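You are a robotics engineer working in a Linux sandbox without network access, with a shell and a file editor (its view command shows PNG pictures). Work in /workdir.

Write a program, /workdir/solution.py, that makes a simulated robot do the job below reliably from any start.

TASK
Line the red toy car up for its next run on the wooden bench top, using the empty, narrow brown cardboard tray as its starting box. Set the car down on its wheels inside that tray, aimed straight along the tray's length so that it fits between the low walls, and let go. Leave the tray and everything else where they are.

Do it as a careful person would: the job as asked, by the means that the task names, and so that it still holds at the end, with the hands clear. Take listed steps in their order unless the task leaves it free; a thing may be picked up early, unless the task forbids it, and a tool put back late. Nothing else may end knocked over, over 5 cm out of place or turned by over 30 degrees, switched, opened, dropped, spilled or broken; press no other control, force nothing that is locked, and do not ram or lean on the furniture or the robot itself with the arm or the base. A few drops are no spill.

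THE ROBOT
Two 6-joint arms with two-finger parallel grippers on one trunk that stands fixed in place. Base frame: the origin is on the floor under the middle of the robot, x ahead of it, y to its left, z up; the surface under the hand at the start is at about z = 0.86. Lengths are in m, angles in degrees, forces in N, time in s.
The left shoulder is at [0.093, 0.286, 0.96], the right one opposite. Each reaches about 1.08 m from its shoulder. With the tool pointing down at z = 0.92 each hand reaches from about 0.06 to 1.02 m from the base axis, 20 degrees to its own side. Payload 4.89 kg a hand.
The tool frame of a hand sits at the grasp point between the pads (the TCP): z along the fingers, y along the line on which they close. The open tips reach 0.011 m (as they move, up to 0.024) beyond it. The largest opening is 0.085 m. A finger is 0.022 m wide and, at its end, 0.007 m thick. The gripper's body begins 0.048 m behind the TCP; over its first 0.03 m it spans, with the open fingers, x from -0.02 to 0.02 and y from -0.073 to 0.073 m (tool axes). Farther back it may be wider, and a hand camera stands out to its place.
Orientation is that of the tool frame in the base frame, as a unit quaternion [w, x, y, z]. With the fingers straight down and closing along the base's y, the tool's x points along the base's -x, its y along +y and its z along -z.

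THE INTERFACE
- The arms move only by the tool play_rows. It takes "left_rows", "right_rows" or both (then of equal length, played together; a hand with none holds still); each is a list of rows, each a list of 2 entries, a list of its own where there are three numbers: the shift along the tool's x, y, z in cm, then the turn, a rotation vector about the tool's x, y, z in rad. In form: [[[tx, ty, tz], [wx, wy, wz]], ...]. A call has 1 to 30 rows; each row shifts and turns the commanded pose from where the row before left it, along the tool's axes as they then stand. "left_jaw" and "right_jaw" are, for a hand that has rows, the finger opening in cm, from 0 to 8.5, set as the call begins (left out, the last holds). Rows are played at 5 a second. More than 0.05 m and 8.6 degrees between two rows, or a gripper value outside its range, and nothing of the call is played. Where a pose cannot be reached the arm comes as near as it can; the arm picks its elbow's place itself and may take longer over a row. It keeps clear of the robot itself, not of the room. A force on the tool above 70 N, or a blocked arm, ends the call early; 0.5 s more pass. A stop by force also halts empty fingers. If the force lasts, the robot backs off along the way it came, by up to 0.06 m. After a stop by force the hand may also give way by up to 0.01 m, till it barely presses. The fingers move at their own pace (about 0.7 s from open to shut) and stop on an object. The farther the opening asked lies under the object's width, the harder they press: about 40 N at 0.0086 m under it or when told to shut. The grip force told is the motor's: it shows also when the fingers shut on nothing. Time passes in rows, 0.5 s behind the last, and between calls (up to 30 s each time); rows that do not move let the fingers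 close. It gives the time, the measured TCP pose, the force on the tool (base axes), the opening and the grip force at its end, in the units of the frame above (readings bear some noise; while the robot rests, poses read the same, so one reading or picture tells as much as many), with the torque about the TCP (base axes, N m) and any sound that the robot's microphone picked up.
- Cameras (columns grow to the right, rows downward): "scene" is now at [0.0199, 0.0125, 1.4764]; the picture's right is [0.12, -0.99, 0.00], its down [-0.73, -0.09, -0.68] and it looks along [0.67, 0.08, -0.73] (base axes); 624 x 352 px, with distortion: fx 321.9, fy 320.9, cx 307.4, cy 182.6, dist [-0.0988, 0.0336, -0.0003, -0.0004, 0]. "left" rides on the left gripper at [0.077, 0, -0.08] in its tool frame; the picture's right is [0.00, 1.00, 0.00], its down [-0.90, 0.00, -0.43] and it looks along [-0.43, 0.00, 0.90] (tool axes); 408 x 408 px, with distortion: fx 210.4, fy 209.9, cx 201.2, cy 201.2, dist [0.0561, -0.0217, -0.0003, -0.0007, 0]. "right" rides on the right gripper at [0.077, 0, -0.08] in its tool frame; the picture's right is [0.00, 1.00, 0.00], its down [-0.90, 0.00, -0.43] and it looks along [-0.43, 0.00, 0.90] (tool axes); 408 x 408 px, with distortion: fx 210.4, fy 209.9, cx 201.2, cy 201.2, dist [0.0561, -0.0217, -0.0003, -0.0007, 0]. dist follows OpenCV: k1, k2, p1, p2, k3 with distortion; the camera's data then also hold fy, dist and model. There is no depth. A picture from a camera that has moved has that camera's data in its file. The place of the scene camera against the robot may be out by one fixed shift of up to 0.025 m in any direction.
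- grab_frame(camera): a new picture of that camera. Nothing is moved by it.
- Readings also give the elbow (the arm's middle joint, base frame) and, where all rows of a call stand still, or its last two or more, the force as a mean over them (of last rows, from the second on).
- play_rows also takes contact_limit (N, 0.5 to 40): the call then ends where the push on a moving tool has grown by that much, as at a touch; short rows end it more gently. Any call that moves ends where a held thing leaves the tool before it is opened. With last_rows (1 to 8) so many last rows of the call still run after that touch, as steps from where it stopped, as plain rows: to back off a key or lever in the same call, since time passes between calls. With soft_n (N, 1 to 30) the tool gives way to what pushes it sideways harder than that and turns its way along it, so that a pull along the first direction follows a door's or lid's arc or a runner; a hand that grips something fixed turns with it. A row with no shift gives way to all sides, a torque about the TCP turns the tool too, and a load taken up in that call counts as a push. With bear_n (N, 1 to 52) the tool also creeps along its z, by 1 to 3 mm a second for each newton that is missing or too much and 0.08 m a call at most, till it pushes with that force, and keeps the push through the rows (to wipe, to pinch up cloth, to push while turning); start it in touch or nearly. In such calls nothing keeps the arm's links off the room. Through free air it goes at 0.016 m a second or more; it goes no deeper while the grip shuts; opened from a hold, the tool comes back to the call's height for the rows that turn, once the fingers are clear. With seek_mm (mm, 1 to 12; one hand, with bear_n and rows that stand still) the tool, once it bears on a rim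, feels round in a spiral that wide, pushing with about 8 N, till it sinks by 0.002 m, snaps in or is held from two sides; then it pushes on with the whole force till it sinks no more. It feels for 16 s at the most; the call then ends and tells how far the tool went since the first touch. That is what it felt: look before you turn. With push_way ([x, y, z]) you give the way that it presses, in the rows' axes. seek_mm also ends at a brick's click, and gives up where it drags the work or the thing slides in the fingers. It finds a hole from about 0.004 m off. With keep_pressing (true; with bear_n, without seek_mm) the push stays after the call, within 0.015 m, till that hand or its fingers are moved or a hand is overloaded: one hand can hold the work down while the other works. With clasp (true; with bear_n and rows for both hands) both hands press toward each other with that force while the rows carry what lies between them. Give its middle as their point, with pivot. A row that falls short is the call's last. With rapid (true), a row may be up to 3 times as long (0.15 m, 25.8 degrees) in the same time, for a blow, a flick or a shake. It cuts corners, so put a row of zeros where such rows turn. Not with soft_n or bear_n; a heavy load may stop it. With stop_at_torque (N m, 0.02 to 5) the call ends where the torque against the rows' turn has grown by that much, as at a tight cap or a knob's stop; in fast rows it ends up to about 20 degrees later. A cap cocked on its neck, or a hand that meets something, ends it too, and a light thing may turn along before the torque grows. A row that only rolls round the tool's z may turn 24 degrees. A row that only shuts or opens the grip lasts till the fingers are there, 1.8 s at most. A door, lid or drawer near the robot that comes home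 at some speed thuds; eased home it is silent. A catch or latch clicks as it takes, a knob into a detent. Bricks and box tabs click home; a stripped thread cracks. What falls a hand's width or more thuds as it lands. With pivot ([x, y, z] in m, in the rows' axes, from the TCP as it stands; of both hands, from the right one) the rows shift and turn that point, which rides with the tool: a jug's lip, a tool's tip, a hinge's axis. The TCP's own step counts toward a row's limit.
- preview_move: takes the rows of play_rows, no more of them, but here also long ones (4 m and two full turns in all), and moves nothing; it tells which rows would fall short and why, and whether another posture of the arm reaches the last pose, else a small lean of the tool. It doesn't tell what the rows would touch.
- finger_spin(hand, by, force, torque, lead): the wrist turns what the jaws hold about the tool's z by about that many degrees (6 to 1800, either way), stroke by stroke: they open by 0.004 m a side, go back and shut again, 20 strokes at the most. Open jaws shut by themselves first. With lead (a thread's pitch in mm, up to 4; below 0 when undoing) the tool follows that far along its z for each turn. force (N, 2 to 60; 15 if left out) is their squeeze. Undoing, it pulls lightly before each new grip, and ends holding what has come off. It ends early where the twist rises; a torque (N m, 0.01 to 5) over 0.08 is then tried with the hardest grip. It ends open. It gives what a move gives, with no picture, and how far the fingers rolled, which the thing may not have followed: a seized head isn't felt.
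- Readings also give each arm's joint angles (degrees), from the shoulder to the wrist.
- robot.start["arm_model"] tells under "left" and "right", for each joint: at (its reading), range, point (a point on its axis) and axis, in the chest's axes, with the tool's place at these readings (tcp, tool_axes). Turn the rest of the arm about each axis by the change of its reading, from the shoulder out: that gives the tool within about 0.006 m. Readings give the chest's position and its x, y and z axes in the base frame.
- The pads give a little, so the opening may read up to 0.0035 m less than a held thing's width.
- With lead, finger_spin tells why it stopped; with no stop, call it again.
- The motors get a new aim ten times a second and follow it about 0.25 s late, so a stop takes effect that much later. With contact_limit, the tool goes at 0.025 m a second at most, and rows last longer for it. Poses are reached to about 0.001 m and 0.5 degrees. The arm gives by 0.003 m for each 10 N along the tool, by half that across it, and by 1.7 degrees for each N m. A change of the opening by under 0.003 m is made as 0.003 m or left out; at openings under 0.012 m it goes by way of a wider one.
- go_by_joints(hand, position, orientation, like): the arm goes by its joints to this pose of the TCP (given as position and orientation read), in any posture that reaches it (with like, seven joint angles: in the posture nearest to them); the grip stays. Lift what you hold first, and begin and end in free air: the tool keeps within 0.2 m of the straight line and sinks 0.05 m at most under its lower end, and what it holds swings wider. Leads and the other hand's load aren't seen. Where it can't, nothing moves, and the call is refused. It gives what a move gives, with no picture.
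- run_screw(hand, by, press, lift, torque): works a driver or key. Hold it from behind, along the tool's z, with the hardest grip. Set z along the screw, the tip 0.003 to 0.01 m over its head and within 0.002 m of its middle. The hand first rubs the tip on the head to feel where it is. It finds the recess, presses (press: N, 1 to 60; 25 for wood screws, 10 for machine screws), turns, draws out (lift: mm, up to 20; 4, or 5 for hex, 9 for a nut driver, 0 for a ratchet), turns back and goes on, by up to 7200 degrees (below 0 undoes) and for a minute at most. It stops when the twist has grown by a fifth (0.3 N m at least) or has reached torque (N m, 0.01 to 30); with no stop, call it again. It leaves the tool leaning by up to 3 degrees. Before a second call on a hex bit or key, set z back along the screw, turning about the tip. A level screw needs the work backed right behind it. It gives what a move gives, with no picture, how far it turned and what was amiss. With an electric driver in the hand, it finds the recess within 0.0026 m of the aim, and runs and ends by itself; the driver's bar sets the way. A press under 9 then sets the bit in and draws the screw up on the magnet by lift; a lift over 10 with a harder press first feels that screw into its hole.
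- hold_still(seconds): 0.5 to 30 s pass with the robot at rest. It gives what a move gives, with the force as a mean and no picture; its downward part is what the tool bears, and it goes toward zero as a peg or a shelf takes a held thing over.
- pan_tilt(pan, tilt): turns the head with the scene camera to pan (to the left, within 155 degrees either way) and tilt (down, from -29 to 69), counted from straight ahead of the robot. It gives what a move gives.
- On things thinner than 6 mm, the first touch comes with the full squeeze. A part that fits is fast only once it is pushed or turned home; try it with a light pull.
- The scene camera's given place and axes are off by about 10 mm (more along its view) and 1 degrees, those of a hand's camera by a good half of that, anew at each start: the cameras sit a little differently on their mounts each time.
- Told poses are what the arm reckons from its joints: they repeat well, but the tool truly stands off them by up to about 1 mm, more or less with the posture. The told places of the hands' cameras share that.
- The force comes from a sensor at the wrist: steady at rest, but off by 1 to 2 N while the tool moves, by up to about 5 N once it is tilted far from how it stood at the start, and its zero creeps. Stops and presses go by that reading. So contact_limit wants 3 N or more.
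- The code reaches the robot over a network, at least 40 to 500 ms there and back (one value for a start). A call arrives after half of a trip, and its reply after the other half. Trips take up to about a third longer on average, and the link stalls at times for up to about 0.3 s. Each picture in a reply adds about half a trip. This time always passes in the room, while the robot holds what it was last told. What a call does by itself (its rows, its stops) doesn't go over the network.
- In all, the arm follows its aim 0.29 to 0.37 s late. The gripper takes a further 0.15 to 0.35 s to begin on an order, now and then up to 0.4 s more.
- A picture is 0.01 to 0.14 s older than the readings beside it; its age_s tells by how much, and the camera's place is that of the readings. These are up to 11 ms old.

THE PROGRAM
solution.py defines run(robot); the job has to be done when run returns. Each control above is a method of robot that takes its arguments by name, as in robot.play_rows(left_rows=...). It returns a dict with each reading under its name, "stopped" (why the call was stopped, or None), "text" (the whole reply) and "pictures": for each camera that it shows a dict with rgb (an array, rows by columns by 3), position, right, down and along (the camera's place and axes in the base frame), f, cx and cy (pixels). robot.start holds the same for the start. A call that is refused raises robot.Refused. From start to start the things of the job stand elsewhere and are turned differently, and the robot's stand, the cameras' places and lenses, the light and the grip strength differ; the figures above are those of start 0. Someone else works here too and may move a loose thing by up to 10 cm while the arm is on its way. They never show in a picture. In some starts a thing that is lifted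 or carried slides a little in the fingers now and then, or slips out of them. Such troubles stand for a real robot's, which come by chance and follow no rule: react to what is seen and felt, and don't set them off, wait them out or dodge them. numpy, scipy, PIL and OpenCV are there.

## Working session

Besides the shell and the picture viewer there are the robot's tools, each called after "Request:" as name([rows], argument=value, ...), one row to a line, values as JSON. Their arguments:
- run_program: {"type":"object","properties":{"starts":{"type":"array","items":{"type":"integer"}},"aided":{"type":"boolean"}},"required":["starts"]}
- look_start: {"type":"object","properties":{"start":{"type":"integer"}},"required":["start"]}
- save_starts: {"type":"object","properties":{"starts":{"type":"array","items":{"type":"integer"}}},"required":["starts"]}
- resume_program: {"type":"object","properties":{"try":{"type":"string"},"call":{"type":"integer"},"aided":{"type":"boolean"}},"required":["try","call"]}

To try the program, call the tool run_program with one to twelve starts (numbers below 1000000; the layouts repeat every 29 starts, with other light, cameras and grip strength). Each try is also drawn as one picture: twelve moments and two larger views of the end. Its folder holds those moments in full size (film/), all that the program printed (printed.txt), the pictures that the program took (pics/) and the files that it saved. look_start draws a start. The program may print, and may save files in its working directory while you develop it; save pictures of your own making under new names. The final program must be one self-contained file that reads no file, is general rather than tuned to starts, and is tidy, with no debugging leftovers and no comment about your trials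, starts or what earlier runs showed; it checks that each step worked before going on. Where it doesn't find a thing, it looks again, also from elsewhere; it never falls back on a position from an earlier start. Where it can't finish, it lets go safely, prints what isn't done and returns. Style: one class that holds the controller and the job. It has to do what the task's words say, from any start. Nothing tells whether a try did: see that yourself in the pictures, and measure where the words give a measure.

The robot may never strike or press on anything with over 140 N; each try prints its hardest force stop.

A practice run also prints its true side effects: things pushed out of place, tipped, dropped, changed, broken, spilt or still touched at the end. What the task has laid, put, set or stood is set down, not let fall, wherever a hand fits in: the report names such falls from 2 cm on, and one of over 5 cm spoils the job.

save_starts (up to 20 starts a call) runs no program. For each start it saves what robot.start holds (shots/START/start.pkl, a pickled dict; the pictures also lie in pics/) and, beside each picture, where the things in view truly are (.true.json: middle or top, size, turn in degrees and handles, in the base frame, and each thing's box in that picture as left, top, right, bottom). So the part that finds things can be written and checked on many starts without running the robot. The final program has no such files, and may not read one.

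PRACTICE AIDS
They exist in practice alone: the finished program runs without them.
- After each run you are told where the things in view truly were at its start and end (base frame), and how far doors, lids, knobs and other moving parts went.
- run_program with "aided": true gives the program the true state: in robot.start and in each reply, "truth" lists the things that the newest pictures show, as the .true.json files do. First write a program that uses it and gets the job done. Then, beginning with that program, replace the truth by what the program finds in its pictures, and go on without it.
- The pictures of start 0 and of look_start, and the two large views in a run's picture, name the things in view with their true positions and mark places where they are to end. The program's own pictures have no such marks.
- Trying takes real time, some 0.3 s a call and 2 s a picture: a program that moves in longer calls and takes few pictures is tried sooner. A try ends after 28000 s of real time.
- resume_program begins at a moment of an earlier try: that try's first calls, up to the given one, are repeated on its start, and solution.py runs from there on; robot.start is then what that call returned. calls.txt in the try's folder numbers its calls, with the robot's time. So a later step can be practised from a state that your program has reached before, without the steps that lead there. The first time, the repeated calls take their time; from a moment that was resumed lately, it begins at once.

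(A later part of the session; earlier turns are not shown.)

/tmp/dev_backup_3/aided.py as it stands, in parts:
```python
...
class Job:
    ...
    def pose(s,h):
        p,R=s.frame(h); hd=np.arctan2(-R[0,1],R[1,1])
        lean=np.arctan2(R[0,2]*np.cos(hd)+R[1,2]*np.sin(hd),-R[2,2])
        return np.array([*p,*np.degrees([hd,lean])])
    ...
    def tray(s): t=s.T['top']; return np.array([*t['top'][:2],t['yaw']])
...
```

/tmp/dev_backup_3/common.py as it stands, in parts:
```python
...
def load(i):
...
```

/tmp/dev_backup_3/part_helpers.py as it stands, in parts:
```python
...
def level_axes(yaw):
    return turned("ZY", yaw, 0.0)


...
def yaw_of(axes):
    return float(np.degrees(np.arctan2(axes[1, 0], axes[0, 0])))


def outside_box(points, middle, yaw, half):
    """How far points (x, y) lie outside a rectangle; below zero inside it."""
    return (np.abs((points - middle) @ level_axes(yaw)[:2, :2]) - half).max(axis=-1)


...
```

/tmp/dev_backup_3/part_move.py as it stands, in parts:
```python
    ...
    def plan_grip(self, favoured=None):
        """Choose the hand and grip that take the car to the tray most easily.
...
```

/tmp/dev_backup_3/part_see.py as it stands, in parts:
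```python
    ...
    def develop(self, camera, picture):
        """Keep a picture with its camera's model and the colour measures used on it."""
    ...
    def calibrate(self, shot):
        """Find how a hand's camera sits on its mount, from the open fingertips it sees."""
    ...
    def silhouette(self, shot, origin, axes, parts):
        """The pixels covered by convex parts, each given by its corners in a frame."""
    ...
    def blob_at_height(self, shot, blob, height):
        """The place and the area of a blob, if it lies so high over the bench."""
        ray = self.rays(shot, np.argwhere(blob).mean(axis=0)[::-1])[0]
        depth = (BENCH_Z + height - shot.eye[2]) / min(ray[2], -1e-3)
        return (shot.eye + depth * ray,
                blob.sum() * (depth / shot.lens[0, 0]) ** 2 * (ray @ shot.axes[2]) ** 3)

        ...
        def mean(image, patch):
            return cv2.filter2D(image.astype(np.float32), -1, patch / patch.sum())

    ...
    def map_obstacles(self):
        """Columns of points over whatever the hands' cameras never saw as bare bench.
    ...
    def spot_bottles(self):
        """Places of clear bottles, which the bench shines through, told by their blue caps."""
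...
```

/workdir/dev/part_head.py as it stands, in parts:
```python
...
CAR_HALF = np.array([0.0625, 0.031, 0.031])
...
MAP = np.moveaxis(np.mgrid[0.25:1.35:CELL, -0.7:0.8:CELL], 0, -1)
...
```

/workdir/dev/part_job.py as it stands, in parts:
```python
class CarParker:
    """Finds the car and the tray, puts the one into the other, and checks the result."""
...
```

Request:
run_program(starts=[58,59,65,62,63,66], aided=true)

```text
start 58: the program ran to its end; ended at 133 s after 86 calls; force stops 0; side effects: none; picture: runs/016_start58/film.png
truly, at the start (base frame, m): toy car middle [0.881, 0.127, 0.891], turned 59.0 degrees; egg tray top [0.808, 0.291, 0.864], turned 48.0 degrees; rubber duck middle [0.634, 0.059, 0.898], turned 135.0 degrees; sponge middle [0.646, -0.165, 0.876]; egg boiler start button middle [0.788, -0.149, 0.894], slid to -0.0 (shut 0.0, open 0.002); egg tray middle [0.808, 0.291, 0.871], turned 48.0 degrees; egg boiler lid middle [0.849, -0.227, 0.974], turned to -0.0 degrees (shut 0.0, open 105.0)
truly, at the end (base frame, m): toy car middle [0.809, 0.291, 0.895], turned 49.0 degrees; egg tray middle [0.808, 0.291, 0.871], turned 48.0 degrees; rubber duck middle [0.634, 0.059, 0.898], turned 135.0 degrees; kitchen scale middle [1.153, 0.417, 0.869], turned 135.0 degrees
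truly, parts that move: egg boiler start button slides from 0 (shut) to 2 (open) mm: -0 at the start, -0 to -0 on the way, -0 at the end; egg boiler lid turns from 0 (shut) to 105 (open) degrees: -0 at the start, -0 to -0 on the way, -0 at the end; buckwheat dispenser crank turns from 0 (shut) to 360 (open) degrees: 0 at the start, 0 to 0 on the way, 0 at the end; kitchen scale tare button slides from 0 (shut) to 2 (open) mm: -0 at the start, -0 to -0 on the way, -0 at the end; right bench top drawer slides from 0 (shut) to 520 (open) mm: 0 at the start, 0 to 0 on the way, 0 at the end; right bench middle drawer slides from 0 (shut) to 520 (open) mm: 0 at the start, 0 to 0 on the way, 0 at the end
MODE tray [-0.054 -0.049  0.   ] -19
Setback: the tray is no longer where it was
Done: the car stands on its wheels in the tray, along its length.

start 59: the program ran to its end; ended at 161 s after 102 calls; force stops 0; side effects: none; picture: runs/016_start59/film.png
truly, at the start (base frame, m): toy car middle [0.847, 0.014, 0.891], turned 72.0 degrees; egg tray top [0.706, 0.182, 0.864], turned 134.0 degrees; sponge middle [0.61, -0.2, 0.876]; egg boiler lid middle [0.813, -0.262, 0.974], turned to -0.0 degrees (shut 0.0, open 105.0); egg boiler start button middle [0.753, -0.185, 0.894], slid to -0.0 (shut 0.0, open 0.002); egg tray middle [0.706, 0.182, 0.871], turned 134.0 degrees; rubber duck middle [0.559, 0.063, 0.898], turned 135.0 degrees; egg boiler middle [0.813, -0.262, 0.897], turned -135.0 degrees
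truly, at the end (base frame, m): toy car middle [0.706, 0.184, 0.895], turned -47.0 degrees; egg tray top [0.706, 0.182, 0.864], turned 134.0 degrees; egg tray middle [0.706, 0.182, 0.871], turned 134.0 degrees; rubber duck middle [0.559, 0.063, 0.898], turned 135.0 degrees; sponge middle [0.61, -0.2, 0.876]
truly, parts that move: egg boiler lid turns from 0 (shut) to 105 (open) degrees: -0 at the start, -0 to -0 on the way, -0 at the end; egg boiler start button slides from 0 (shut) to 2 (open) mm: -0 at the start, -0 to -0 on the way, -0 at the end; right bench top drawer slides from 0 (shut) to 520 (open) mm: 0 at the start, 0 to 0 on the way, 0 at the end
MODE tray [-0.034  0.033  0.   ] 25
Setback: the tray is no longer where it was
Setback: the car slid to the fingertips and has to be gripped anew
Done: the car stands on its wheels in the tray, along its length.

start 65: the program ran to its end; ended at 116 s after 86 calls; force stops 0; side effects: none; picture: runs/016_start65/film.png
truly, at the start (base frame, m): toy car middle [0.812, 0.06, 0.891], turned 3.0 degrees; egg tray top [0.676, 0.228, 0.864], turned 133.0 degrees; sponge middle [0.575, -0.165, 0.876]; egg tray middle [0.676, 0.228, 0.871], turned 133.0 degrees; rubber duck middle [0.534, 0.088, 0.898], turned 135.0 degrees; egg boiler start button middle [0.718, -0.149, 0.894], slid to -0.0 (shut 0.0, open 0.002); egg boiler lid middle [0.778, -0.227, 0.974], turned to -0.0 degrees (shut 0.0, open 105.0); egg boiler middle [0.778, -0.226, 0.897], turned -135.0 degrees
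truly, at the end (base frame, m): toy car middle [0.677, 0.229, 0.895], turned -47.0 degrees; egg tray top [0.676, 0.228, 0.864], turned 133.0 degrees; egg tray middle [0.676, 0.228, 0.871], turned 133.0 degrees; rubber duck middle [0.534, 0.088, 0.898], turned 135.0 degrees; egg boiler start button middle [0.718, -0.149, 0.894], slid to -0.0 (shut 0.0, open 0.002); sponge middle [0.575, -0.165, 0.876]
truly, parts that move: egg boiler start button slides from 0 (shut) to 2 (open) mm: -0 at the start, -0 to -0 on the way, -0 at the end; egg boiler lid turns from 0 (shut) to 105 (open) degrees: -0 at the start, -0 to -0 on the way, -0 at the end; right bench top drawer slides from 0 (shut) to 520 (open) mm: 0 at the start, 0 to 0 on the way, 0 at the end; buckwheat dispenser crank turns from 0 (shut) to 360 (open) degrees: 0 at the start, 0 to 0 on the way, 0 at the end
MODE tray [-0.071  0.021  0.   ] 9
Setback: the tray is no longer where it was
Done: the car stands on its wheels in the tray, along its length.

start 62: the program ran to its end; ended at 97 s after 72 calls; force stops 0; side effects: none; picture: runs/016_start62/film.png
truly, at the start (base frame, m): toy car middle [0.919, 0.185, 0.891], turned -176.0 degrees; egg tray top [0.839, 0.308, 0.864], turned -133.0 degrees; sponge middle [0.575, -0.165, 0.876]; egg boiler start button middle [0.718, -0.149, 0.894], slid to -0.0 (shut 0.0, open 0.002); egg boiler lid middle [0.778, -0.227, 0.974], turned to -0.0 degrees (shut 0.0, open 105.0); rubber duck middle [0.719, 0.111, 0.898], turned 135.0 degrees; egg tray middle [0.839, 0.308, 0.871], turned -133.0 degrees; egg boiler middle [0.778, -0.226, 0.897], turned -135.0 degrees
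truly, at the end (base frame, m): toy car middle [0.836, 0.308, 0.895], turned -133.0 degrees; egg tray middle [0.839, 0.308, 0.871], turned -133.0 degrees; kitchen scale middle [1.082, 0.417, 0.869], turned 135.0 degrees; rubber duck middle [0.719, 0.111, 0.898], turned 135.0 degrees; china bowl middle [1.194, 0.206, 0.888], turned 135.0 degrees; buckwheat dispenser crank middle [1.219, 0.126, 1.065], turned to 0.0 degrees (shut 0.0, open 360.0); faceted glass middle [1.278, 0.362, 0.909], turned 135.0 degrees; sponge middle [0.575, -0.165, 0.876]
truly, parts that move: egg boiler start button slides from 0 (shut) to 2 (open) mm: -0 at the start, -0 to -0 on the way, -0 at the end; egg boiler lid turns from 0 (shut) to 105 (open) degrees: -0 at the start, -0 to -0 on the way, -0 at the end; buckwheat dispenser crank turns from 0 (shut) to 360 (open) degrees: 0 at the start, 0 to 0 on the way, 0 at the end; kitchen scale tare button slides from 0 (shut) to 2 (open) mm: -0 at the start, -0 to -0 on the way, -0 at the end; right bench top drawer slides from 0 (shut) to 520 (open) mm: 0 at the start, 0 to 0 on the way, 0 at the end
MODE tray [ 0.067 -0.043  0.   ] -7
Setback: the tray is no longer where it was
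Setback: there is no free place in reach
Done: the car stands on its wheels in the tray, along its length.

start 63: the program ran to its end; ended at 124 s after 84 calls; force stops 0; side effects: none; picture: runs/016_start63/film.png
truly, at the start (base frame, m): toy car middle [0.87, 0.013, 0.891], turned 154.0 degrees; egg tray top [0.756, 0.163, 0.864], turned 81.0 degrees; sponge middle [0.61, -0.2, 0.876]; egg tray middle [0.756, 0.163, 0.871], turned 81.0 degrees; egg boiler start button middle [0.753, -0.185, 0.894], slid to -0.0 (shut 0.0, open 0.002); egg boiler lid middle [0.813, -0.262, 0.974], turned to -0.0 degrees (shut 0.0, open 105.0); rubber duck middle [0.566, 0.057, 0.898], turned 135.0 degrees; egg boiler middle [0.813, -0.262, 0.897], turned -135.0 degrees
truly, at the end (base frame, m): toy car middle [0.756, 0.164, 0.895], turned 81.0 degrees; egg tray top [0.756, 0.163, 0.864], turned 81.0 degrees; egg tray middle [0.756, 0.163, 0.871], turned 81.0 degrees; rubber duck middle [0.566, 0.057, 0.898], turned 135.0 degrees; kitchen scale middle [1.117, 0.382, 0.869], turned 135.0 degrees; sponge middle [0.61, -0.2, 0.876]; right bench top drawer middle [0.727, -0.083, 0.704], slid to 0.0 (shut 0.0, open 0.52)
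truly, parts that move: egg boiler start button slides from 0 (shut) to 2 (open) mm: -0 at the start, -0 to -0 on the way, -0 at the end; egg boiler lid turns from 0 (shut) to 105 (open) degrees: -0 at the start, -0 to -0 on the way, -0 at the end; right bench top drawer slides from 0 (shut) to 520 (open) mm: 0 at the start, 0 to 0 on the way, 0 at the end; buckwheat dispenser crank turns from 0 (shut) to 360 (open) degrees: 0 at the start, 0 to 0 on the way, 0 at the end
MODE tray [-0.058 -0.029  0.   ] 13
Setback: the tray is no longer where it was
Done: the car stands on its wheels in the tray, along its length.

start 66: the program ran to its end; ended at 126 s after 82 calls; force stops 0; side effects: none; picture: runs/016_start66/film.png
truly, at the start (base frame, m): toy car middle [0.842, 0.07, 0.891], turned 14.0 degrees; egg tray top [0.715, 0.228, 0.864], turned 73.0 degrees; egg tray middle [0.715, 0.228, 0.871], turned 73.0 degrees; rubber duck middle [0.559, 0.063, 0.898], turned 135.0 degrees; sponge middle [0.61, -0.2, 0.876]; egg boiler start button middle [0.753, -0.185, 0.894], slid to -0.0 (shut 0.0, open 0.002); egg boiler lid middle [0.813, -0.262, 0.974], turned to -0.0 degrees (shut 0.0, open 105.0)
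truly, at the end (base frame, m): toy car middle [0.715, 0.23, 0.895], turned 73.0 degrees; egg tray top [0.715, 0.228, 0.864], turned 73.0 degrees; egg tray middle [0.715, 0.228, 0.871], turned 73.0 degrees; rubber duck middle [0.559, 0.063, 0.898], turned 135.0 degrees; right bench top drawer middle [0.727, -0.083, 0.704], slid to 0.0 (shut 0.0, open 0.52)
truly, parts that move: egg boiler start button slides from 0 (shut) to 2 (open) mm: -0 at the start, -0 to -0 on the way, -0 at the end; egg boiler lid turns from 0 (shut) to 105 (open) degrees: -0 at the start, -0 to -0 on the way, -0 at the end; right bench top drawer slides from 0 (shut) to 520 (open) mm: 0 at the start, 0 to 0 on the way, 0 at the end; buckwheat dispenser crank turns from 0 (shut) to 360 (open) degrees: 0 at the start, 0 to 0 on the way, 0 at the end; right bench middle drawer slides from 0 (shut) to 520 (open) mm: 0 at the start, 0 to 0 on the way, 0 at the end
MODE tray [-0.003 -0.038  0.   ] -22
Setback: the tray is no longer where it was
Done: the car stands on its wheels in the tray, along its length.
```

```bash
cd /workdir/runs && cut -c1-200 016_start62/trace.txt | grep -v refit_car; cd ../dev; python3 summ.py 016
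```

```text
       pic 0 scene TRUE toy car [0.919, 0.185, 0.891] -176.0 0 TRUE egg tray [0.839, 0.308, 0.864] -133.0 
   5.2 spot_car() car[0.9182 0.1656 0.891 ] yaw -171.6 tilt 0.0 cost 13 ov 0.79
       pic 1 left TRUE toy car [0.919, 0.185, 0.891] -176.0 0 TRUE egg tray [0.839, 0.308, 0.864] -133.0 
   8.9 spot_car() car[0.917  0.1886 0.891 ] yaw -175.7 tilt 0.0 cost 7 ov 0.91
   8.9 sight_car() 0.027357573373700046
       pic 2 left TRUE toy car [0.919, 0.185, 0.891] -176.0 0 TRUE egg tray [0.839, 0.308, 0.864] -133.0 
  10.8 plan_grip() plan left cost 4 [0.917 0.189 0.906 4.264 0.    0.   ] -> 50
       pic 3 left TRUE toy car [0.919, 0.185, 0.891] -176.0 0 TRUE egg tray [0.839, 0.308, 0.864] -133.0 
  17.9 spot_car() car[0.9196 0.1815 0.891 ] yaw -176.5 tilt 0.0 cost 36 ov 0.84
  17.9 fit_tray(0.12, 60) tray[ 0.836   0.3071 47.25  ] sc 1.000 merit 0.86 seen 1.00 clear 0.86
  17.9 plan_grip() plan left cost -12 [0.917 0.189 0.906 4.264 0.    0.   ] -> 47
       pic 4 left TRUE toy car [0.919, 0.185, 0.891] -176.0 0 TRUE egg tray [0.839, 0.308, 0.864] -133.0 
  21.3 spot_car() car[0.9177 0.1868 0.891 ] yaw -176.1 tilt 0.0 cost 10 ov 0.92
  21.3 sight_car() 0.0023169606941384753
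  21.3 plan_grip() plan left cost -12 [0.918 0.187 0.906 3.935 0.    0.   ] -> 47
       pic 5 left TRUE toy car [0.919, 0.185, 0.891] -176.0 0 TRUE egg tray [0.839, 0.308, 0.864] -133.0 
  23.4 spot_car() car[0.9183 0.186  0.891 ] yaw -175.7 tilt 0.0 cost 13 ov 0.92
  23.4 sight_car() 0.0014070829978970838
       pic 6 left TRUE toy car [0.919, 0.185, 0.891] -176.0 0 TRUE egg tray [0.839, 0.308, 0.864] -133.0 
       pic 7 left TRUE toy car [0.918, 0.186, 0.938] -176.0 1 TRUE egg tray [0.839, 0.308, 0.864] -133.0 
  31.5 fit_tray(0.012, 3) tray[ 0.8362  0.3074 47.25  ] sc 0.995 merit 0.86 seen 1.00 clear 0.86
SHIFT TRAY
       pic 8 left TRUE toy car [0.922, 0.205, 0.938] -170.0 1 TRUE egg tray [0.839, 0.308, 0.864] -133.0 
       pic 9 left TRUE toy car [0.929, 0.235, 0.937] -160.0 0 TRUE egg tray [0.839, 0.308, 0.864] -133.0 
       pic 10 left TRUE toy car [0.935, 0.266, 0.935] -150.0 1 TRUE egg tray [0.839, 0.308, 0.864] -133.0 
       pic 11 left TRUE toy car [0.941, 0.297, 0.939] -140.0 1 TRUE egg tray [0.839, 0.308, 0.864] -133.0 
  36.8 fit_tray(0.012, 3) tray[ 0.9039  0.2634 44.5995] sc 1.000 merit 0.15 seen 0.38 clear 0.39
  36.8 fit_tray(0.13, 45) tray[ 0.8422  0.3139 47.3495] sc 1.030 merit 0.32 seen 0.65 clear 0.50
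  42.0 STOP stopped in row 19 (left hand): the force on the tool changed by as much as was asked; the 
  42.0 touch_down() None
  46.3 let_go() None
       pic 12 scene TRUE toy car [0.94, 0.296, 0.891] -140.0 0 TRUE egg tray [0.839, 0.308, 0.864] -133.0 
  52.1 spot_car() car[0.9421 0.2712 0.891 ] yaw -147.1 tilt 0.0 cost 16 ov 0.79
       pic 13 left TRUE toy car [0.94, 0.296, 0.891] -140.0 0 TRUE egg tray [0.839, 0.308, 0.864] -133.0 
  55.6 spot_car() car[0.9384 0.2985 0.891 ] yaw -141.4 tilt 0.0 cost 18 ov 0.86
  55.6 sight_car() 0.033546834327166535
       pic 14 left TRUE toy car [0.94, 0.296, 0.891] -140.0 0 TRUE egg tray [0.839, 0.308, 0.864] -133.0 
  57.5 plan_grip() plan left cost -14 [ 0.938  0.299  0.906 38.638  0.     0.   ] -> 40
       pic 15 left TRUE toy car [0.94, 0.296, 0.891] -140.0 0 TRUE egg tray [0.839, 0.308, 0.864] -133.0 
  60.7 spot_car() car[0.9385 0.2966 0.891 ] yaw -139.7 tilt 0.0 cost 13 ov 0.92
  60.7 fit_tray(0.12, 60) tray[ 0.8368  0.3097 47.5995] sc 1.025 merit 0.63 seen 0.97 clear 0.65
  60.7 plan_grip() plan left cost -14 [ 0.938  0.299  0.906 38.638  0.     0.   ] -> 48
       pic 16 left TRUE toy car [0.94, 0.296, 0.891] -140.0 0 TRUE egg tray [0.839, 0.308, 0.864] -133.0 
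  63.5 spot_car() car[0.9415 0.2952 0.891 ] yaw -141.3 tilt 0.0 cost 48 ov 0.78
  63.5 fit_tray(0.12, 60) tray[ 0.836   0.3077 47.0995] sc 0.995 merit 0.80 seen 0.96 clear 0.84
  63.5 plan_grip() plan left cost -14 [ 0.938  0.299  0.906 38.638  0.     0.   ] -> 47
       pic 17 left TRUE toy car [0.94, 0.296, 0.891] -140.0 0 TRUE egg tray [0.839, 0.308, 0.864] -133.0 
  66.7 spot_car() car[0.9393 0.2968 0.891 ] yaw -141.0 tilt 0.0 cost 22 ov 0.91
  66.7 sight_car() 0.0023133178293557044
  66.7 plan_grip() plan left cost -14 [ 0.939  0.297  0.906 38.982  0.     0.   ] -> 47
       pic 18 left TRUE toy car [0.94, 0.296, 0.891] -140.0 0 TRUE egg tray [0.839, 0.308, 0.864] -133.0 
  68.8 spot_car() car[0.939  0.2965 0.891 ] yaw -140.0 tilt 0.0 cost 14 ov 0.92
  68.8 sight_car() 0.0015509005834477088
       pic 19 left TRUE toy car [0.94, 0.296, 0.891] -140.0 0 TRUE egg tray [0.839, 0.308, 0.864] -133.0 
       pic 20 left TRUE toy car [0.941, 0.297, 0.937] -140.0 0 TRUE egg tray [0.839, 0.308, 0.864] -133.0 
  78.2 fit_tray(0.012, 3) tray[ 0.836   0.3071 47.0995] sc 0.995 merit 0.81 seen 0.96 clear 0.84
       pic 21 left TRUE toy car [0.912, 0.316, 0.937] -137.0 0 TRUE egg tray [0.839, 0.308, 0.864] -133.0 
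       pic 22 left TRUE toy car [0.884, 0.335, 0.937] -135.0 0 TRUE egg tray [0.839, 0.308, 0.864] -133.0 
       pic 23 left TRUE toy car [0.871, 0.345, 0.938] -133.0 0 TRUE egg tray [0.839, 0.308, 0.864] -133.0 
  82.1 fit_tray(0.012, 3) tray[ 0.8365  0.3067 47.3495] sc 1.000 merit 0.28 seen 0.34 clear 0.83
  82.1 fit_tray(0.13, 45) tray[ 0.8366  0.3066 47.0995] sc 1.000 merit 0.28 seen 0.34 clear 0.83
  82.1 tray_has_moved() False
       pic 24 left TRUE toy car [0.848, 0.32, 0.938] -133.0 0 TRUE egg tray [0.839, 0.308, 0.864] -133.0 
       pic 25 left TRUE toy car [0.836, 0.307, 0.938] -133.0 0 TRUE egg tray [0.839, 0.308, 0.864] -133.0 
  85.1 fit_tray(0.012, 3) tray[ 0.8376  0.3073 46.8495] sc 0.995 merit 0.26 seen 0.28 clear 0.93
  85.1 fit_tray(0.13, 45) tray[ 0.8374  0.3075 47.0995] sc 0.995 merit 0.26 seen 0.28 clear 0.93
  85.1 tray_has_moved() False
  90.4 STOP stopped in row 13 (left hand): the force on the tool changed by as much as was asked; the 
  90.4 touch_down() None
       pic 26 left TRUE toy car [0.836, 0.308, 0.895] -133.0 0 TRUE egg tray [0.839, 0.308, 0.864] -133.0 
  90.4 fit_tray(0.012, 3) tray[ 0.8373  0.3076 47.0995] sc 0.995 merit 0.28 seen 0.41 clear 0.68
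  90.4 fit_tray(0.13, 45) tray[ 0.9345  0.3932 36.5995] sc 1.030 merit 0.20 seen 0.57 clear 0.35
  90.4 tray_has_moved() False
  95.5 let_go() None
       pic 27 left TRUE toy car [0.836, 0.308, 0.895] -133.0 0 TRUE egg tray [0.839, 0.308, 0.864] -133.0 
  96.9 spot_car() car[0.8339 0.3071 0.8945] yaw -132.8 tilt 0.0 cost 8 ov 0.93
  96.9 fit_tray(0.03, 9) tray[ 0.8354  0.3077 47.3495] sc 0.995 merit 0.55 seen 0.67 clear 0.81
  96.9 shows_parked() True
016_start58 pics 35 hang (15, 15) clr [0.67, 0.11, 0.65, 0.5, 0.66, 0.42] [0.66, 0.62, 0.66, 0.67] spotcost 88 minov 0.8 corr 0
      clear  ('left cost -11', '31.244  0.     0.')
016_start59 pics 43 hang (19, 36) clr [0.87, 0.12, 0.88, 0.66, 0.25, 0.68] [0.87, 0.88, 0.88, 0.75] spotcost 43 minov 0.73 corr 0
      clear duck 11@24 ('left cost 305', '323.356 -40.      0.')
016_start62 pics 28 hang (14, 18) clr [0.86, 0.39, 0.84, 0.83, 0.93, 0.68] [0.86, 0.65, 0.84, 0.81] spotcost 48 minov 0.84 corr 0
      clear  ('left cost -14', '38.982  0.     0.')
016_start63 pics 34 hang (15, 16) clr [0.67, 0.06, 0.64, 0.68, 0.73, 0.5] [0.67, 0.69, 0.67, 0.61] spotcost 88 minov 0.78 corr 0
      clear duck 37@12 ('left cost -7', '122.935  -5.      0.')
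016_start65 pics 35 hang (15, 15) clr [0.9, 0.07, 0.88, 0.76, 0.88, 0.67] [0.9, 0.9, 0.88, 0.91] spotcost 29 minov 0.86 corr 0
      clear  ('left cost -12', '141.447   0.      0.')
016_start66 pics 33 hang (16, 17) clr [0.76, 0.09, 0.79, 0.76, 0.87, 0.65] [0.76, 0.77, 0.78, 0.74] spotcost 59 minov 0.82 corr 0
      clear  ('right cost -1', '231.458 -10.      0.')
```

```bash
cd /workdir/runs && cut -c1-200 016_start59/trace.txt | grep -v refit_car | sed -n '28,120p'; cd ../dev; cat t_plan.py
```

```text
       pic 13 left TRUE toy car [0.722, 0.139, 0.942] 120.0 1 TRUE egg tray [0.706, 0.182, 0.864] 134.0 
       pic 14 left TRUE toy car [0.708, 0.153, 0.935] 125.0 3 TRUE egg tray [0.706, 0.182, 0.864] 134.0 
       pic 15 left TRUE toy car [0.708, 0.153, 0.943] 125.0 3 TRUE egg tray [0.706, 0.182, 0.864] 134.0 
       pic 16 left TRUE toy car [0.695, 0.167, 0.942] 131.0 3 TRUE egg tray [0.706, 0.182, 0.864] 134.0 
       pic 17 left TRUE toy car [0.666, 0.195, 0.937] 142.0 5 TRUE egg tray [0.706, 0.182, 0.864] 134.0 
       pic 18 left TRUE toy car [0.653, 0.209, 0.938] 147.0 5 TRUE egg tray [0.706, 0.182, 0.864] 134.0 
       pic 19 left TRUE toy car [0.638, 0.223, 0.94] 153.0 5 TRUE egg tray [0.706, 0.182, 0.864] 134.0 
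       pic 20 left TRUE toy car [0.625, 0.237, 0.942] 158.0 5 TRUE egg tray [0.706, 0.182, 0.864] 134.0 
  64.1 fit_tray(0.012, 3) tray[  0.6697   0.2141 155.9633] sc 1.020 merit 0.05 seen 0.39 clear 0.12
  64.1 fit_tray(0.13, 45) tray[  0.6806   0.2084 133.9633] sc 1.005 merit 0.28 seen 0.42 clear 0.68
       pic 21 left TRUE toy car [0.636, 0.2, 0.942] 154.0 4 TRUE egg tray [0.706, 0.182, 0.864] 134.0 
       pic 22 left TRUE toy car [0.647, 0.162, 0.942] 151.0 5 TRUE egg tray [0.706, 0.182, 0.864] 134.0 
       pic 23 left TRUE toy car [0.667, 0.089, 0.936] 143.0 6 TRUE egg tray [0.706, 0.182, 0.864] 134.0 
  75.9 STOP stopped in row 17 (left hand): the force on the tool changed by as much as was asked; the 
  75.9 touch_down() None
  81.3 let_go() None
       pic 24 scene TRUE toy car [0.666, 0.09, 0.891] 143.0 0 TRUE egg tray [0.706, 0.182, 0.864] 134.0 
  89.2 spot_car() car[0.6682 0.0904 0.891 ] yaw 154.0 tilt 0.0 cost 26 ov 0.75
       pic 25 left TRUE toy car [0.666, 0.09, 0.891] 143.0 0 TRUE egg tray [0.706, 0.182, 0.864] 134.0 
  93.3 spot_car() car[0.6677 0.087  0.891 ] yaw 142.9 tilt 0.0 cost 10 ov 0.92
  93.3 sight_car() 0.015154024968123944
       pic 26 left TRUE toy car [0.666, 0.09, 0.891] 143.0 0 TRUE egg tray [0.706, 0.182, 0.864] 134.0 
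  95.7 plan_grip() plan left cost -13 [  0.668   0.087   0.906 142.877   0.      0.   ] -> 158
       pic 27 left TRUE toy car [0.666, 0.09, 0.891] 143.0 0 TRUE egg tray [0.706, 0.182, 0.864] 134.0 
 102.3 spot_car() car[0.6629 0.0902 0.891 ] yaw 141.3 tilt 0.0 cost 34 ov 0.87
 102.3 fit_tray(0.12, 60) tray[  0.7034   0.1843 132.9633] sc 0.985 merit 0.87 seen 0.99 clear 0.88
 102.3 plan_grip() plan left cost -14 [  0.668   0.087   0.906 142.877   0.      0.   ] -> 133
       pic 28 left TRUE toy car [0.666, 0.09, 0.891] 143.0 0 TRUE egg tray [0.706, 0.182, 0.864] 134.0 
 105.6 spot_car() car[0.6648 0.091  0.891 ] yaw 142.3 tilt 0.0 cost 26 ov 0.88
 105.6 fit_tray(0.12, 60) tray[  0.7054   0.1845 133.2133] sc 0.995 merit 0.88 seen 1.00 clear 0.88
 105.6 plan_grip() plan left cost 307 [  0.678   0.079   0.908 322.877 -40.      0.   ] -> 133
       pic 29 left TRUE toy car [0.666, 0.09, 0.891] 143.0 0 TRUE egg tray [0.706, 0.182, 0.864] 134.0 
 114.1 spot_car() car[0.6659 0.0884 0.891 ] yaw 143.4 tilt 0.0 cost 22 ov 0.91
 114.1 sight_car() 0.002704985931501076
 114.1 plan_grip() plan left cost 305 [  0.677   0.08    0.908 323.356 -40.      0.   ] -> 133
       pic 30 left TRUE toy car [0.666, 0.09, 0.891] 143.0 0 TRUE egg tray [0.706, 0.182, 0.864] 134.0 
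 117.5 spot_car() car[0.6659 0.0893 0.891 ] yaw 143.0 tilt 0.0 cost 25 ov 0.90
 117.5 sight_car() 0.0013395799467643106
       pic 31 left TRUE toy car [0.666, 0.09, 0.891] 143.0 0 TRUE egg tray [0.706, 0.182, 0.864] 134.0 
       pic 32 left TRUE toy car [0.665, 0.09, 0.938] 143.0 0 TRUE egg tray [0.706, 0.182, 0.864] 134.0 
 127.6 fit_tray(0.012, 3) tray[  0.705    0.1843 132.9633] sc 0.990 merit 0.88 seen 1.00 clear 0.88
       pic 33 left TRUE toy car [0.66, 0.113, 0.938] 178.0 0 TRUE egg tray [0.706, 0.182, 0.864] 134.0 
       pic 34 left TRUE toy car [0.659, 0.132, 0.938] -152.0 0 TRUE egg tray [0.706, 0.182, 0.864] 134.0 
       pic 35 left TRUE toy car [0.661, 0.152, 0.939] -123.0 0 TRUE egg tray [0.706, 0.182, 0.864] 134.0 
       pic 36 left TRUE toy car [0.665, 0.176, 0.939] -94.0 0 TRUE egg tray [0.706, 0.182, 0.864] 134.0 
       pic 37 left TRUE toy car [0.67, 0.197, 0.94] -70.0 0 TRUE egg tray [0.706, 0.182, 0.864] 134.0 
       pic 38 left TRUE toy car [0.672, 0.221, 0.939] -47.0 0 TRUE egg tray [0.706, 0.182, 0.864] 134.0 
 142.7 fit_tray(0.012, 3) tray[  0.7041   0.1849 133.7133] sc 0.985 merit 0.26 seen 0.40 clear 0.66
 142.7 fit_tray(0.13, 45) tray[  0.7178   0.1712 133.2133] sc 1.005 merit 0.25 seen 0.50 clear 0.50
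 142.7 tray_has_moved() False
       pic 39 left TRUE toy car [0.695, 0.196, 0.939] -47.0 0 TRUE egg tray [0.706, 0.182, 0.864] 134.0 
       pic 40 left TRUE toy car [0.706, 0.184, 0.938] -47.0 0 TRUE egg tray [0.706, 0.182, 0.864] 134.0 
 146.9 fit_tray(0.012, 3) tray[  0.7072   0.1824 133.7133] sc 1.025 merit 0.06 seen 0.27 clear 0.25
 146.9 fit_tray(0.13, 45) tray[  0.7267   0.0515 135.7133] sc 1.035 merit 0.07 seen 0.89 clear 0.08
 146.9 tray_has_moved() False
 152.8 STOP stopped in row 13 (left hand): the force on the tool changed by as much as was asked; the 
 152.8 touch_down() None
       pic 41 left TRUE toy car [0.706, 0.184, 0.895] -47.0 0 TRUE egg tray [0.706, 0.182, 0.864] 134.0 
 152.8 fit_tray(0.012, 3) tray[  0.7039   0.1825 134.2133] sc 0.985 merit 0.23 seen 0.34 clear 0.68
 152.8 fit_tray(0.13, 45) tray[  0.7198   0.1664 134.2133] sc 0.990 merit 0.21 seen 0.44 clear 0.47
 152.8 tray_has_moved() False
 159.5 let_go() None
       pic 42 left TRUE toy car [0.706, 0.184, 0.895] -47.0 0 TRUE egg tray [0.706, 0.182, 0.864] 134.0 
 160.9 spot_car() car[0.705  0.1863 0.8936] yaw -46.9 tilt 0.0 cost 9 ov 0.93
 160.9 fit_tray(0.03, 9) tray[  0.7061   0.1843 133.7133] sc 1.005 merit 0.42 seen 0.57 clear 0.75
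 160.9 shows_parked() True
from t_obs import *
import time
np.set_printoptions(precision=3,suppress=True)
ims=[]
for f in sys.argv[1:]:
    j=prep(f,4); t=time.time(); j.map_obstacles(); t1=time.time(); p=j.plan_grip(); print(f[-7:],p.hand,round(p.cost),p.grip,round(p.heading),'t %.2f %.2f'%(t1-t,time.time()-t1))
    im=np.zeros(S.MAP.shape[:2]+(3,),np.uint8); im[j.bare]=(90,140,190)
    ij=lambda p:(int(round((p[1]+0.7)/S.CELL)),int(round((p[0]-0.25)/S.CELL)))
    if j.obstacles is not None:
        for q in j.obstacles.data: cv2.circle(im,ij(q),1,(0,0,int(60+(q[2]-0.86)*1100)),-1)
    im[np.abs(S.outside_box(S.MAP,j.tray.pose[:2],j.tray.pose[2],S.TRAY_HALF))<0.003]=(255,255,255)
    im[np.abs(S.outside_box(S.MAP,j.car.middle[:2],S.yaw_of(j.car.axes),S.CAR_HALF[:2]))<0.003]=(255,0,255)
    if 'egg boiler lid' in j.T: cv2.circle(im,ij(j.T['egg boiler lid']['centre']),18,(0,255,0),1)
    if 'rubber duck' in j.T: cv2.circle(im,ij(j.T['rubber duck']['centre']),8,(0,255,0),1)
    ims.append(np.ascontiguousarray(im[::-1,::-1]))
while len(ims)%4: ims.append(ims[0]*0)
cv2.imwrite('/tmp/map.png',np.vstack([np.hstack(ims[i:i+4]) for i in range(0,len(ims),4)]))
```

```bash
cd /workdir/dev && cat t_obs.py | head -50; cat /tmp/show.py
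```

```text
import sys,pickle,numpy as np,cv2,glob
import importlib.util
spec=importlib.util.spec_from_file_location('sol','/workdir/solution.py'); S=importlib.util.module_from_spec(spec); spec.loader.exec_module(S)
from types import SimpleNamespace as N
from scipy import ndimage
def prep(f,n=6):
    d=pickle.load(open(f+'/log.pkl','rb'))
    j=S.CarParker(N(start=d['start']))
    for l in d['log'][:n]:
        j.state=l['state']
        if l['cam']!='scene' and j.state[l['cam']+'_finger_gap']<0.08: break
        sh=j.develop(l['cam'],l['pic']); sh.rgb=l['pic']['rgb']
        if sh.jaws_open: j.calibrate(sh)
    for sh,h in zip(j.shots,('left','right')): sh.rgb=d['start']['pictures'][h]['rgb']
    T={}
    for tt in [d['start'].get('truth')]+[l['truth'] for l in d['log']]:
        for t in tt or []:
            if 'centre' in t: T.setdefault(t['name'],t)
    c=T['toy car']; t=T['egg tray']
    j.car=N(middle=np.array(c['centre']),axes=S.level_axes(c['yaw'])); j.tray=N(pose=np.r_[t['centre'][:2],t['yaw']],doubt=0)
    j.picked_at=j.car.middle[:2]; j.T=T
    return j
if __name__=='__main__':
  rows=[]
  for f in sys.argv[1:]:
    j=prep(f); B=np.array(j.T['egg boiler lid']['centre'][:2]); i0,j0=((B-[0.25,-0.7])/S.CELL).astype(int)
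    sl=(slice(i0-40,i0+60),slice(j0-40,j0+60)); row=[]
    for sh in j.shots:
        if sh.jaws_open and sh.eye[2]>1.03:
            v=j.bench_view(sh,0.86)
            if v.seen[i0-20:i0+20,j0-20:j0+20].mean()<0.15: continue
            uv=j.project(sh,np.dstack([S.MAP,np.full(S.MAP.shape[:2],0.86)])); im=cv2.remap(sh.rgb[...,::-1].copy(),uv,None,1)
            c=np.zeros_like(im); c[v.seen]=(0,0,200); c[v.wood]=(90,140,190); c[v.glare]=255
            for a in (im,c): cv2.circle(a,(int(j0),int(i0)),18,(0,255,0),1)
            row.append(cv2.resize(np.hstack([im[sl][::-1,::-1],c[sl][::-1,::-1]]),None,fx=1.6,fy=1.6))
            blue = (sh.warmth < np.percentile(sh.warmth, 10) - 0.22) & (sh.light > np.log(70))
            lab,n=ndimage.label(ndimage.binary_opening(blue,np.ones((3,3))))
    for sh in j.shots:
        if not sh.jaws_open: continue
        blue = (sh.warmth < np.percentile(sh.warmth, 10) - 0.22) & (sh.light > np.log(70))
        lab,n=ndimage.label(ndimage.binary_opening(blue,np.ones((3,3))))
        for k in range(1,n+1):
            m=lab==k; p,a=j.blob_at_height(sh,m,0.157)
            if 0.0003<a<0.004: print(f[-7:],sh.camera,np.round(p[:2]-B-[.232,.08],3),round(a*1e4,1),'d%.2f'%np.linalg.norm(p-sh.eye),sh.rgb[m].mean(0).round(),np.argwhere(m).mean(0).round())
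    while len(row)<4: row.append(np.zeros((160,320,3),np.uint8))
    rows.append(np.hstack(row[:4]))
  cv2.imwrite('/tmp/a.png',np.vstack(rows))
import pickle,sys,numpy as np,cv2
d=pickle.load(open(f'/workdir/runs/{sys.argv[1]}/log.pkl','rb'))
ims=[]
for k in sys.argv[2:]:
    im=d['log'][int(k)]['pic']['rgb'][...,::-1].copy()
    im=cv2.resize(im,(408,408))
    cv2.putText(im,k,(5,20),0,0.7,(0,255,0),2); ims.append(im)
while len(ims)%4 and len(ims)>4: ims.append(0*ims[0])
n=min(4,len(ims))
cv2.imwrite('/tmp/show.png',np.vstack([np.hstack(ims[i:i+n]) for i in range(0,len(ims),n)]))
```

```bash
cd /workdir/dev && cat > t_map2.py <<'EOF'
# map after the first n pictures of a run: t_map2.py run n1 n2 ...
from t_obs import *
def prep2(f,n):
    d=pickle.load(open(f+'/log.pkl','rb'))
    j=S.CarParker(N(start=d['start'])); T={}
    for tt in [d['start'].get('truth')]:
        for t in tt or []:
            if 'centre' in t: T[t['name']]=t
    for l in d['log'][:n+1]:
        j.state=l['state']
        sh=j.develop(l['cam'],l['pic']); sh.rgb=l['pic']['rgb']
        for t in l['truth'] or []:
            if 'centre' in t: T[t['name']]=t
        c=T['toy car']; sh.car=N(middle=np.array(c['centre']),axes=S.level_axes(c['yaw']))
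    for h in S.SIDE:
        v=[s for s in j.shots if s.camera==h and s.jaws_open]; j.calibrate(v[-1])
    c=T['toy car']; t=T['egg tray']
    j.car=N(middle=np.array(c['centre']),axes=S.level_axes(c['yaw'])); j.tray=N(pose=np.r_[t['centre'][:2],t['yaw']],doubt=0)
    j.picked_at=j.car.middle[:2]; j.T=T
    return j
def draw(j):
    im=np.zeros(S.MAP.shape[:2]+(3,),np.uint8); im[j.bare]=(90,140,190)
    ij=lambda p:(int(round((p[1]+0.7)/S.CELL)),int(round((p[0]-0.25)/S.CELL)))
    if j.obstacles is not None:
        for q in j.obstacles.data: cv2.circle(im,ij(q),1,(0,0,int(60+(q[2]-0.86)*1100)),-1)
    im[np.abs(S.outside_box(S.MAP,j.tray.pose[:2],j.tray.pose[2],S.TRAY_HALF))<0.003]=(255,255,255)
    im[np.abs(S.outside_box(S.MAP,j.car.middle[:2],S.yaw_of(j.car.axes),S.CAR_HALF[:2]))<0.003]=(255,0,255)
    if 'egg boiler lid' in j.T: cv2.circle(im,ij(j.T['egg boiler lid']['centre']),18,(0,255,0),1)
    if 'rubber duck' in j.T: cv2.circle(im,ij(j.T['rubber duck']['centre']),8,(0,255,0),1)
    return cv2.resize(np.ascontiguousarray(im[::-1,::-1]),None,fx=2,fy=2,interpolation=0)
if __name__=='__main__':
    np.set_printoptions(precision=3,suppress=True)
    ims=[]
    for n in sys.argv[2:]:
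        j=prep2(sys.argv[1],int(n)); j.map_obstacles(); p=j.plan_grip('left'); print(n,p.hand,round(p.cost),p.grip,list(j.spot_bottles()))
        ims.append(draw(j))
    cv2.imwrite('/tmp/map.png',np.hstack(ims))
EOF
python3 t_map2.py ../runs/016_start59 27 28; python3 /tmp/show.py 016_start59 25 27 28 29
```

```text
27 left -14 [  0.666   0.09    0.906 143.      0.      0.   ] []
28 left 323 [  0.676   0.083   0.909 323.    -35.      0.   ] [array([0.62 , 0.151])]
```

View /tmp/map.png

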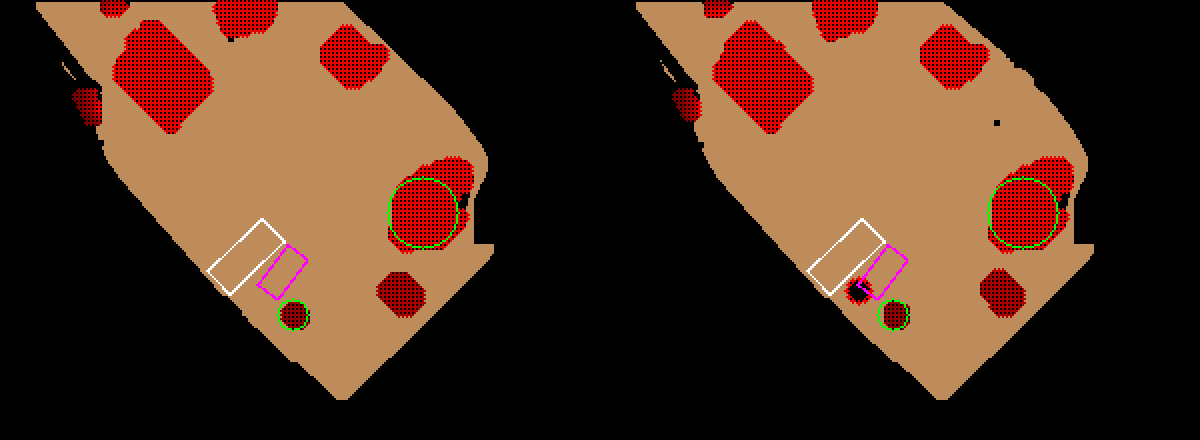

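View /tmp/show.png

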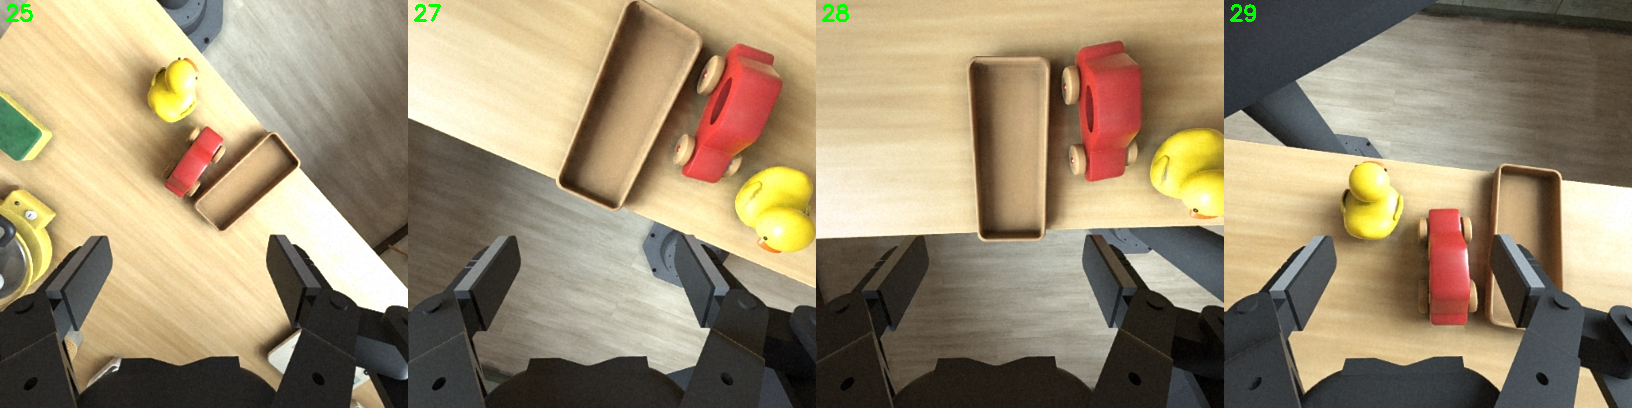

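```bash
cd /workdir/dev && cat > t_caps.py <<'EOF'
from t_obs import *
rows=[]
for f in sorted(glob.glob('/workdir/runs/*/log.pkl')):
    d=pickle.load(open(f,'rb'))
    if not isinstance(d,dict) or not d['start'].get('truth'): continue
    T={t['name']:t for t in d['start']['truth'] if 'centre' in t}
    for l in d['log']:
        for t in l['truth'] or []:
            if 'centre' in t: T.setdefault(t['name'],t)
    if 'egg boiler lid' not in T: continue
    B=np.array(T['egg boiler lid']['centre'][:2])+[.232,.08]
    j=S.CarParker(N(start=d['start'])); idx=[-2,-1]
    for s,h in zip(j.shots,S.SIDE): s.rgb=d['start']['pictures'][h]['rgb']
    for i,l in enumerate(d['log']):
        if l['cam']=='scene' or l['state'][l['cam']+'_finger_gap']<0.084 or l['pic']['position'][2]<1.06: continue
        j.state=l['state']; s=j.develop(l['cam'],l['pic']); s.rgb=l['pic']['rgb']; idx.append(i)
    for i,shot in zip(idx,j.shots):
        if shot.eye[2] < 0.86+0.162+0.05: continue
        blue = ((shot.warmth < np.percentile(shot.warmth, 10) - 0.22) & (shot.light > np.log(70))
                    & (shot.tint > shot.warmth - 0.25) & ~j.silhouette(shot, *shot.tool, S.OPEN_GRIPPER))
        labels, count = ndimage.label(ndimage.binary_opening(blue, np.ones((3, 3))))
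        for cap in (labels == k for k in range(1, count + 1)):
            place, area = j.blob_at_height(shot, cap, 0.157)
            if 0.0005 < area < 0.003 and np.linalg.norm(place - shot.eye) < 0.5:
                P=np.argwhere(cap); ev=np.linalg.eigvalsh(np.cov(P.T)); 
                ring=ndimage.binary_dilation(cap,iterations=8)&~ndimage.binary_dilation(cap,iterations=3)
                rows.append((np.linalg.norm(place[:2]-B),f.split('/')[-2],i,area*1e4,np.sqrt(ev[1]/ev[0]),cap.sum()/(4*np.pi*np.sqrt(ev.prod())),np.exp(np.median(shot.light[cap])),np.median(shot.warmth[cap]),np.median(shot.warmth[ring]),np.exp(np.median(shot.light[ring])),shot.rgb[cap].mean(0).round()))
rows.sort(key=lambda r:r[0])
tr=[r for r in rows if r[0]<0.04]; fa=[r for r in rows if r[0]>=0.04]
print(len(tr),len(fa))
A=np.array([r[3:10] for r in tr]); np.set_printoptions(precision=2,suppress=True,linewidth=160)
print('area elong fill light warm ringwarm ringlight'); print(np.percentile(A,[0,5,50,95,100],axis=0))
for r in fa: print('%.2f'%r[0],r[1],r[2],np.array(r[3:10]),r[10])
EOF
python3 t_caps.py
```

```text
72 4
area elong fill light warm ringwarm ringlight
[[  5.09   1.14   0.85  91.33  -0.54   0.01 120.  ]
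 [  5.97   1.18   0.93  94.74  -0.5    0.04 124.25]
 [  9.06   1.34   0.98 142.    -0.44   0.09 184.08]
 [ 10.35   1.66   0.99 177.93  -0.28   0.24 248.12]
 [ 11.31   2.29   0.99 185.    -0.23   0.25 258.33]]
0.05 016_start63 2 [  7.5    1.42   0.99 140.    -0.29   0.21 205.  ] [107. 136. 143.]
0.53 016_start59 28 [  5.43   4.04   0.75 104.33  -0.15   0.09 187.83] [ 90. 100. 106.]
0.55 014_start65 16 [  5.35   2.83   0.88  83.67  -0.     0.22 164.  ] [75. 76. 75.]
0.55 015_start65 17 [  5.39   2.77   0.88  87.33   0.     0.23 171.67] [78. 79. 78.]
```

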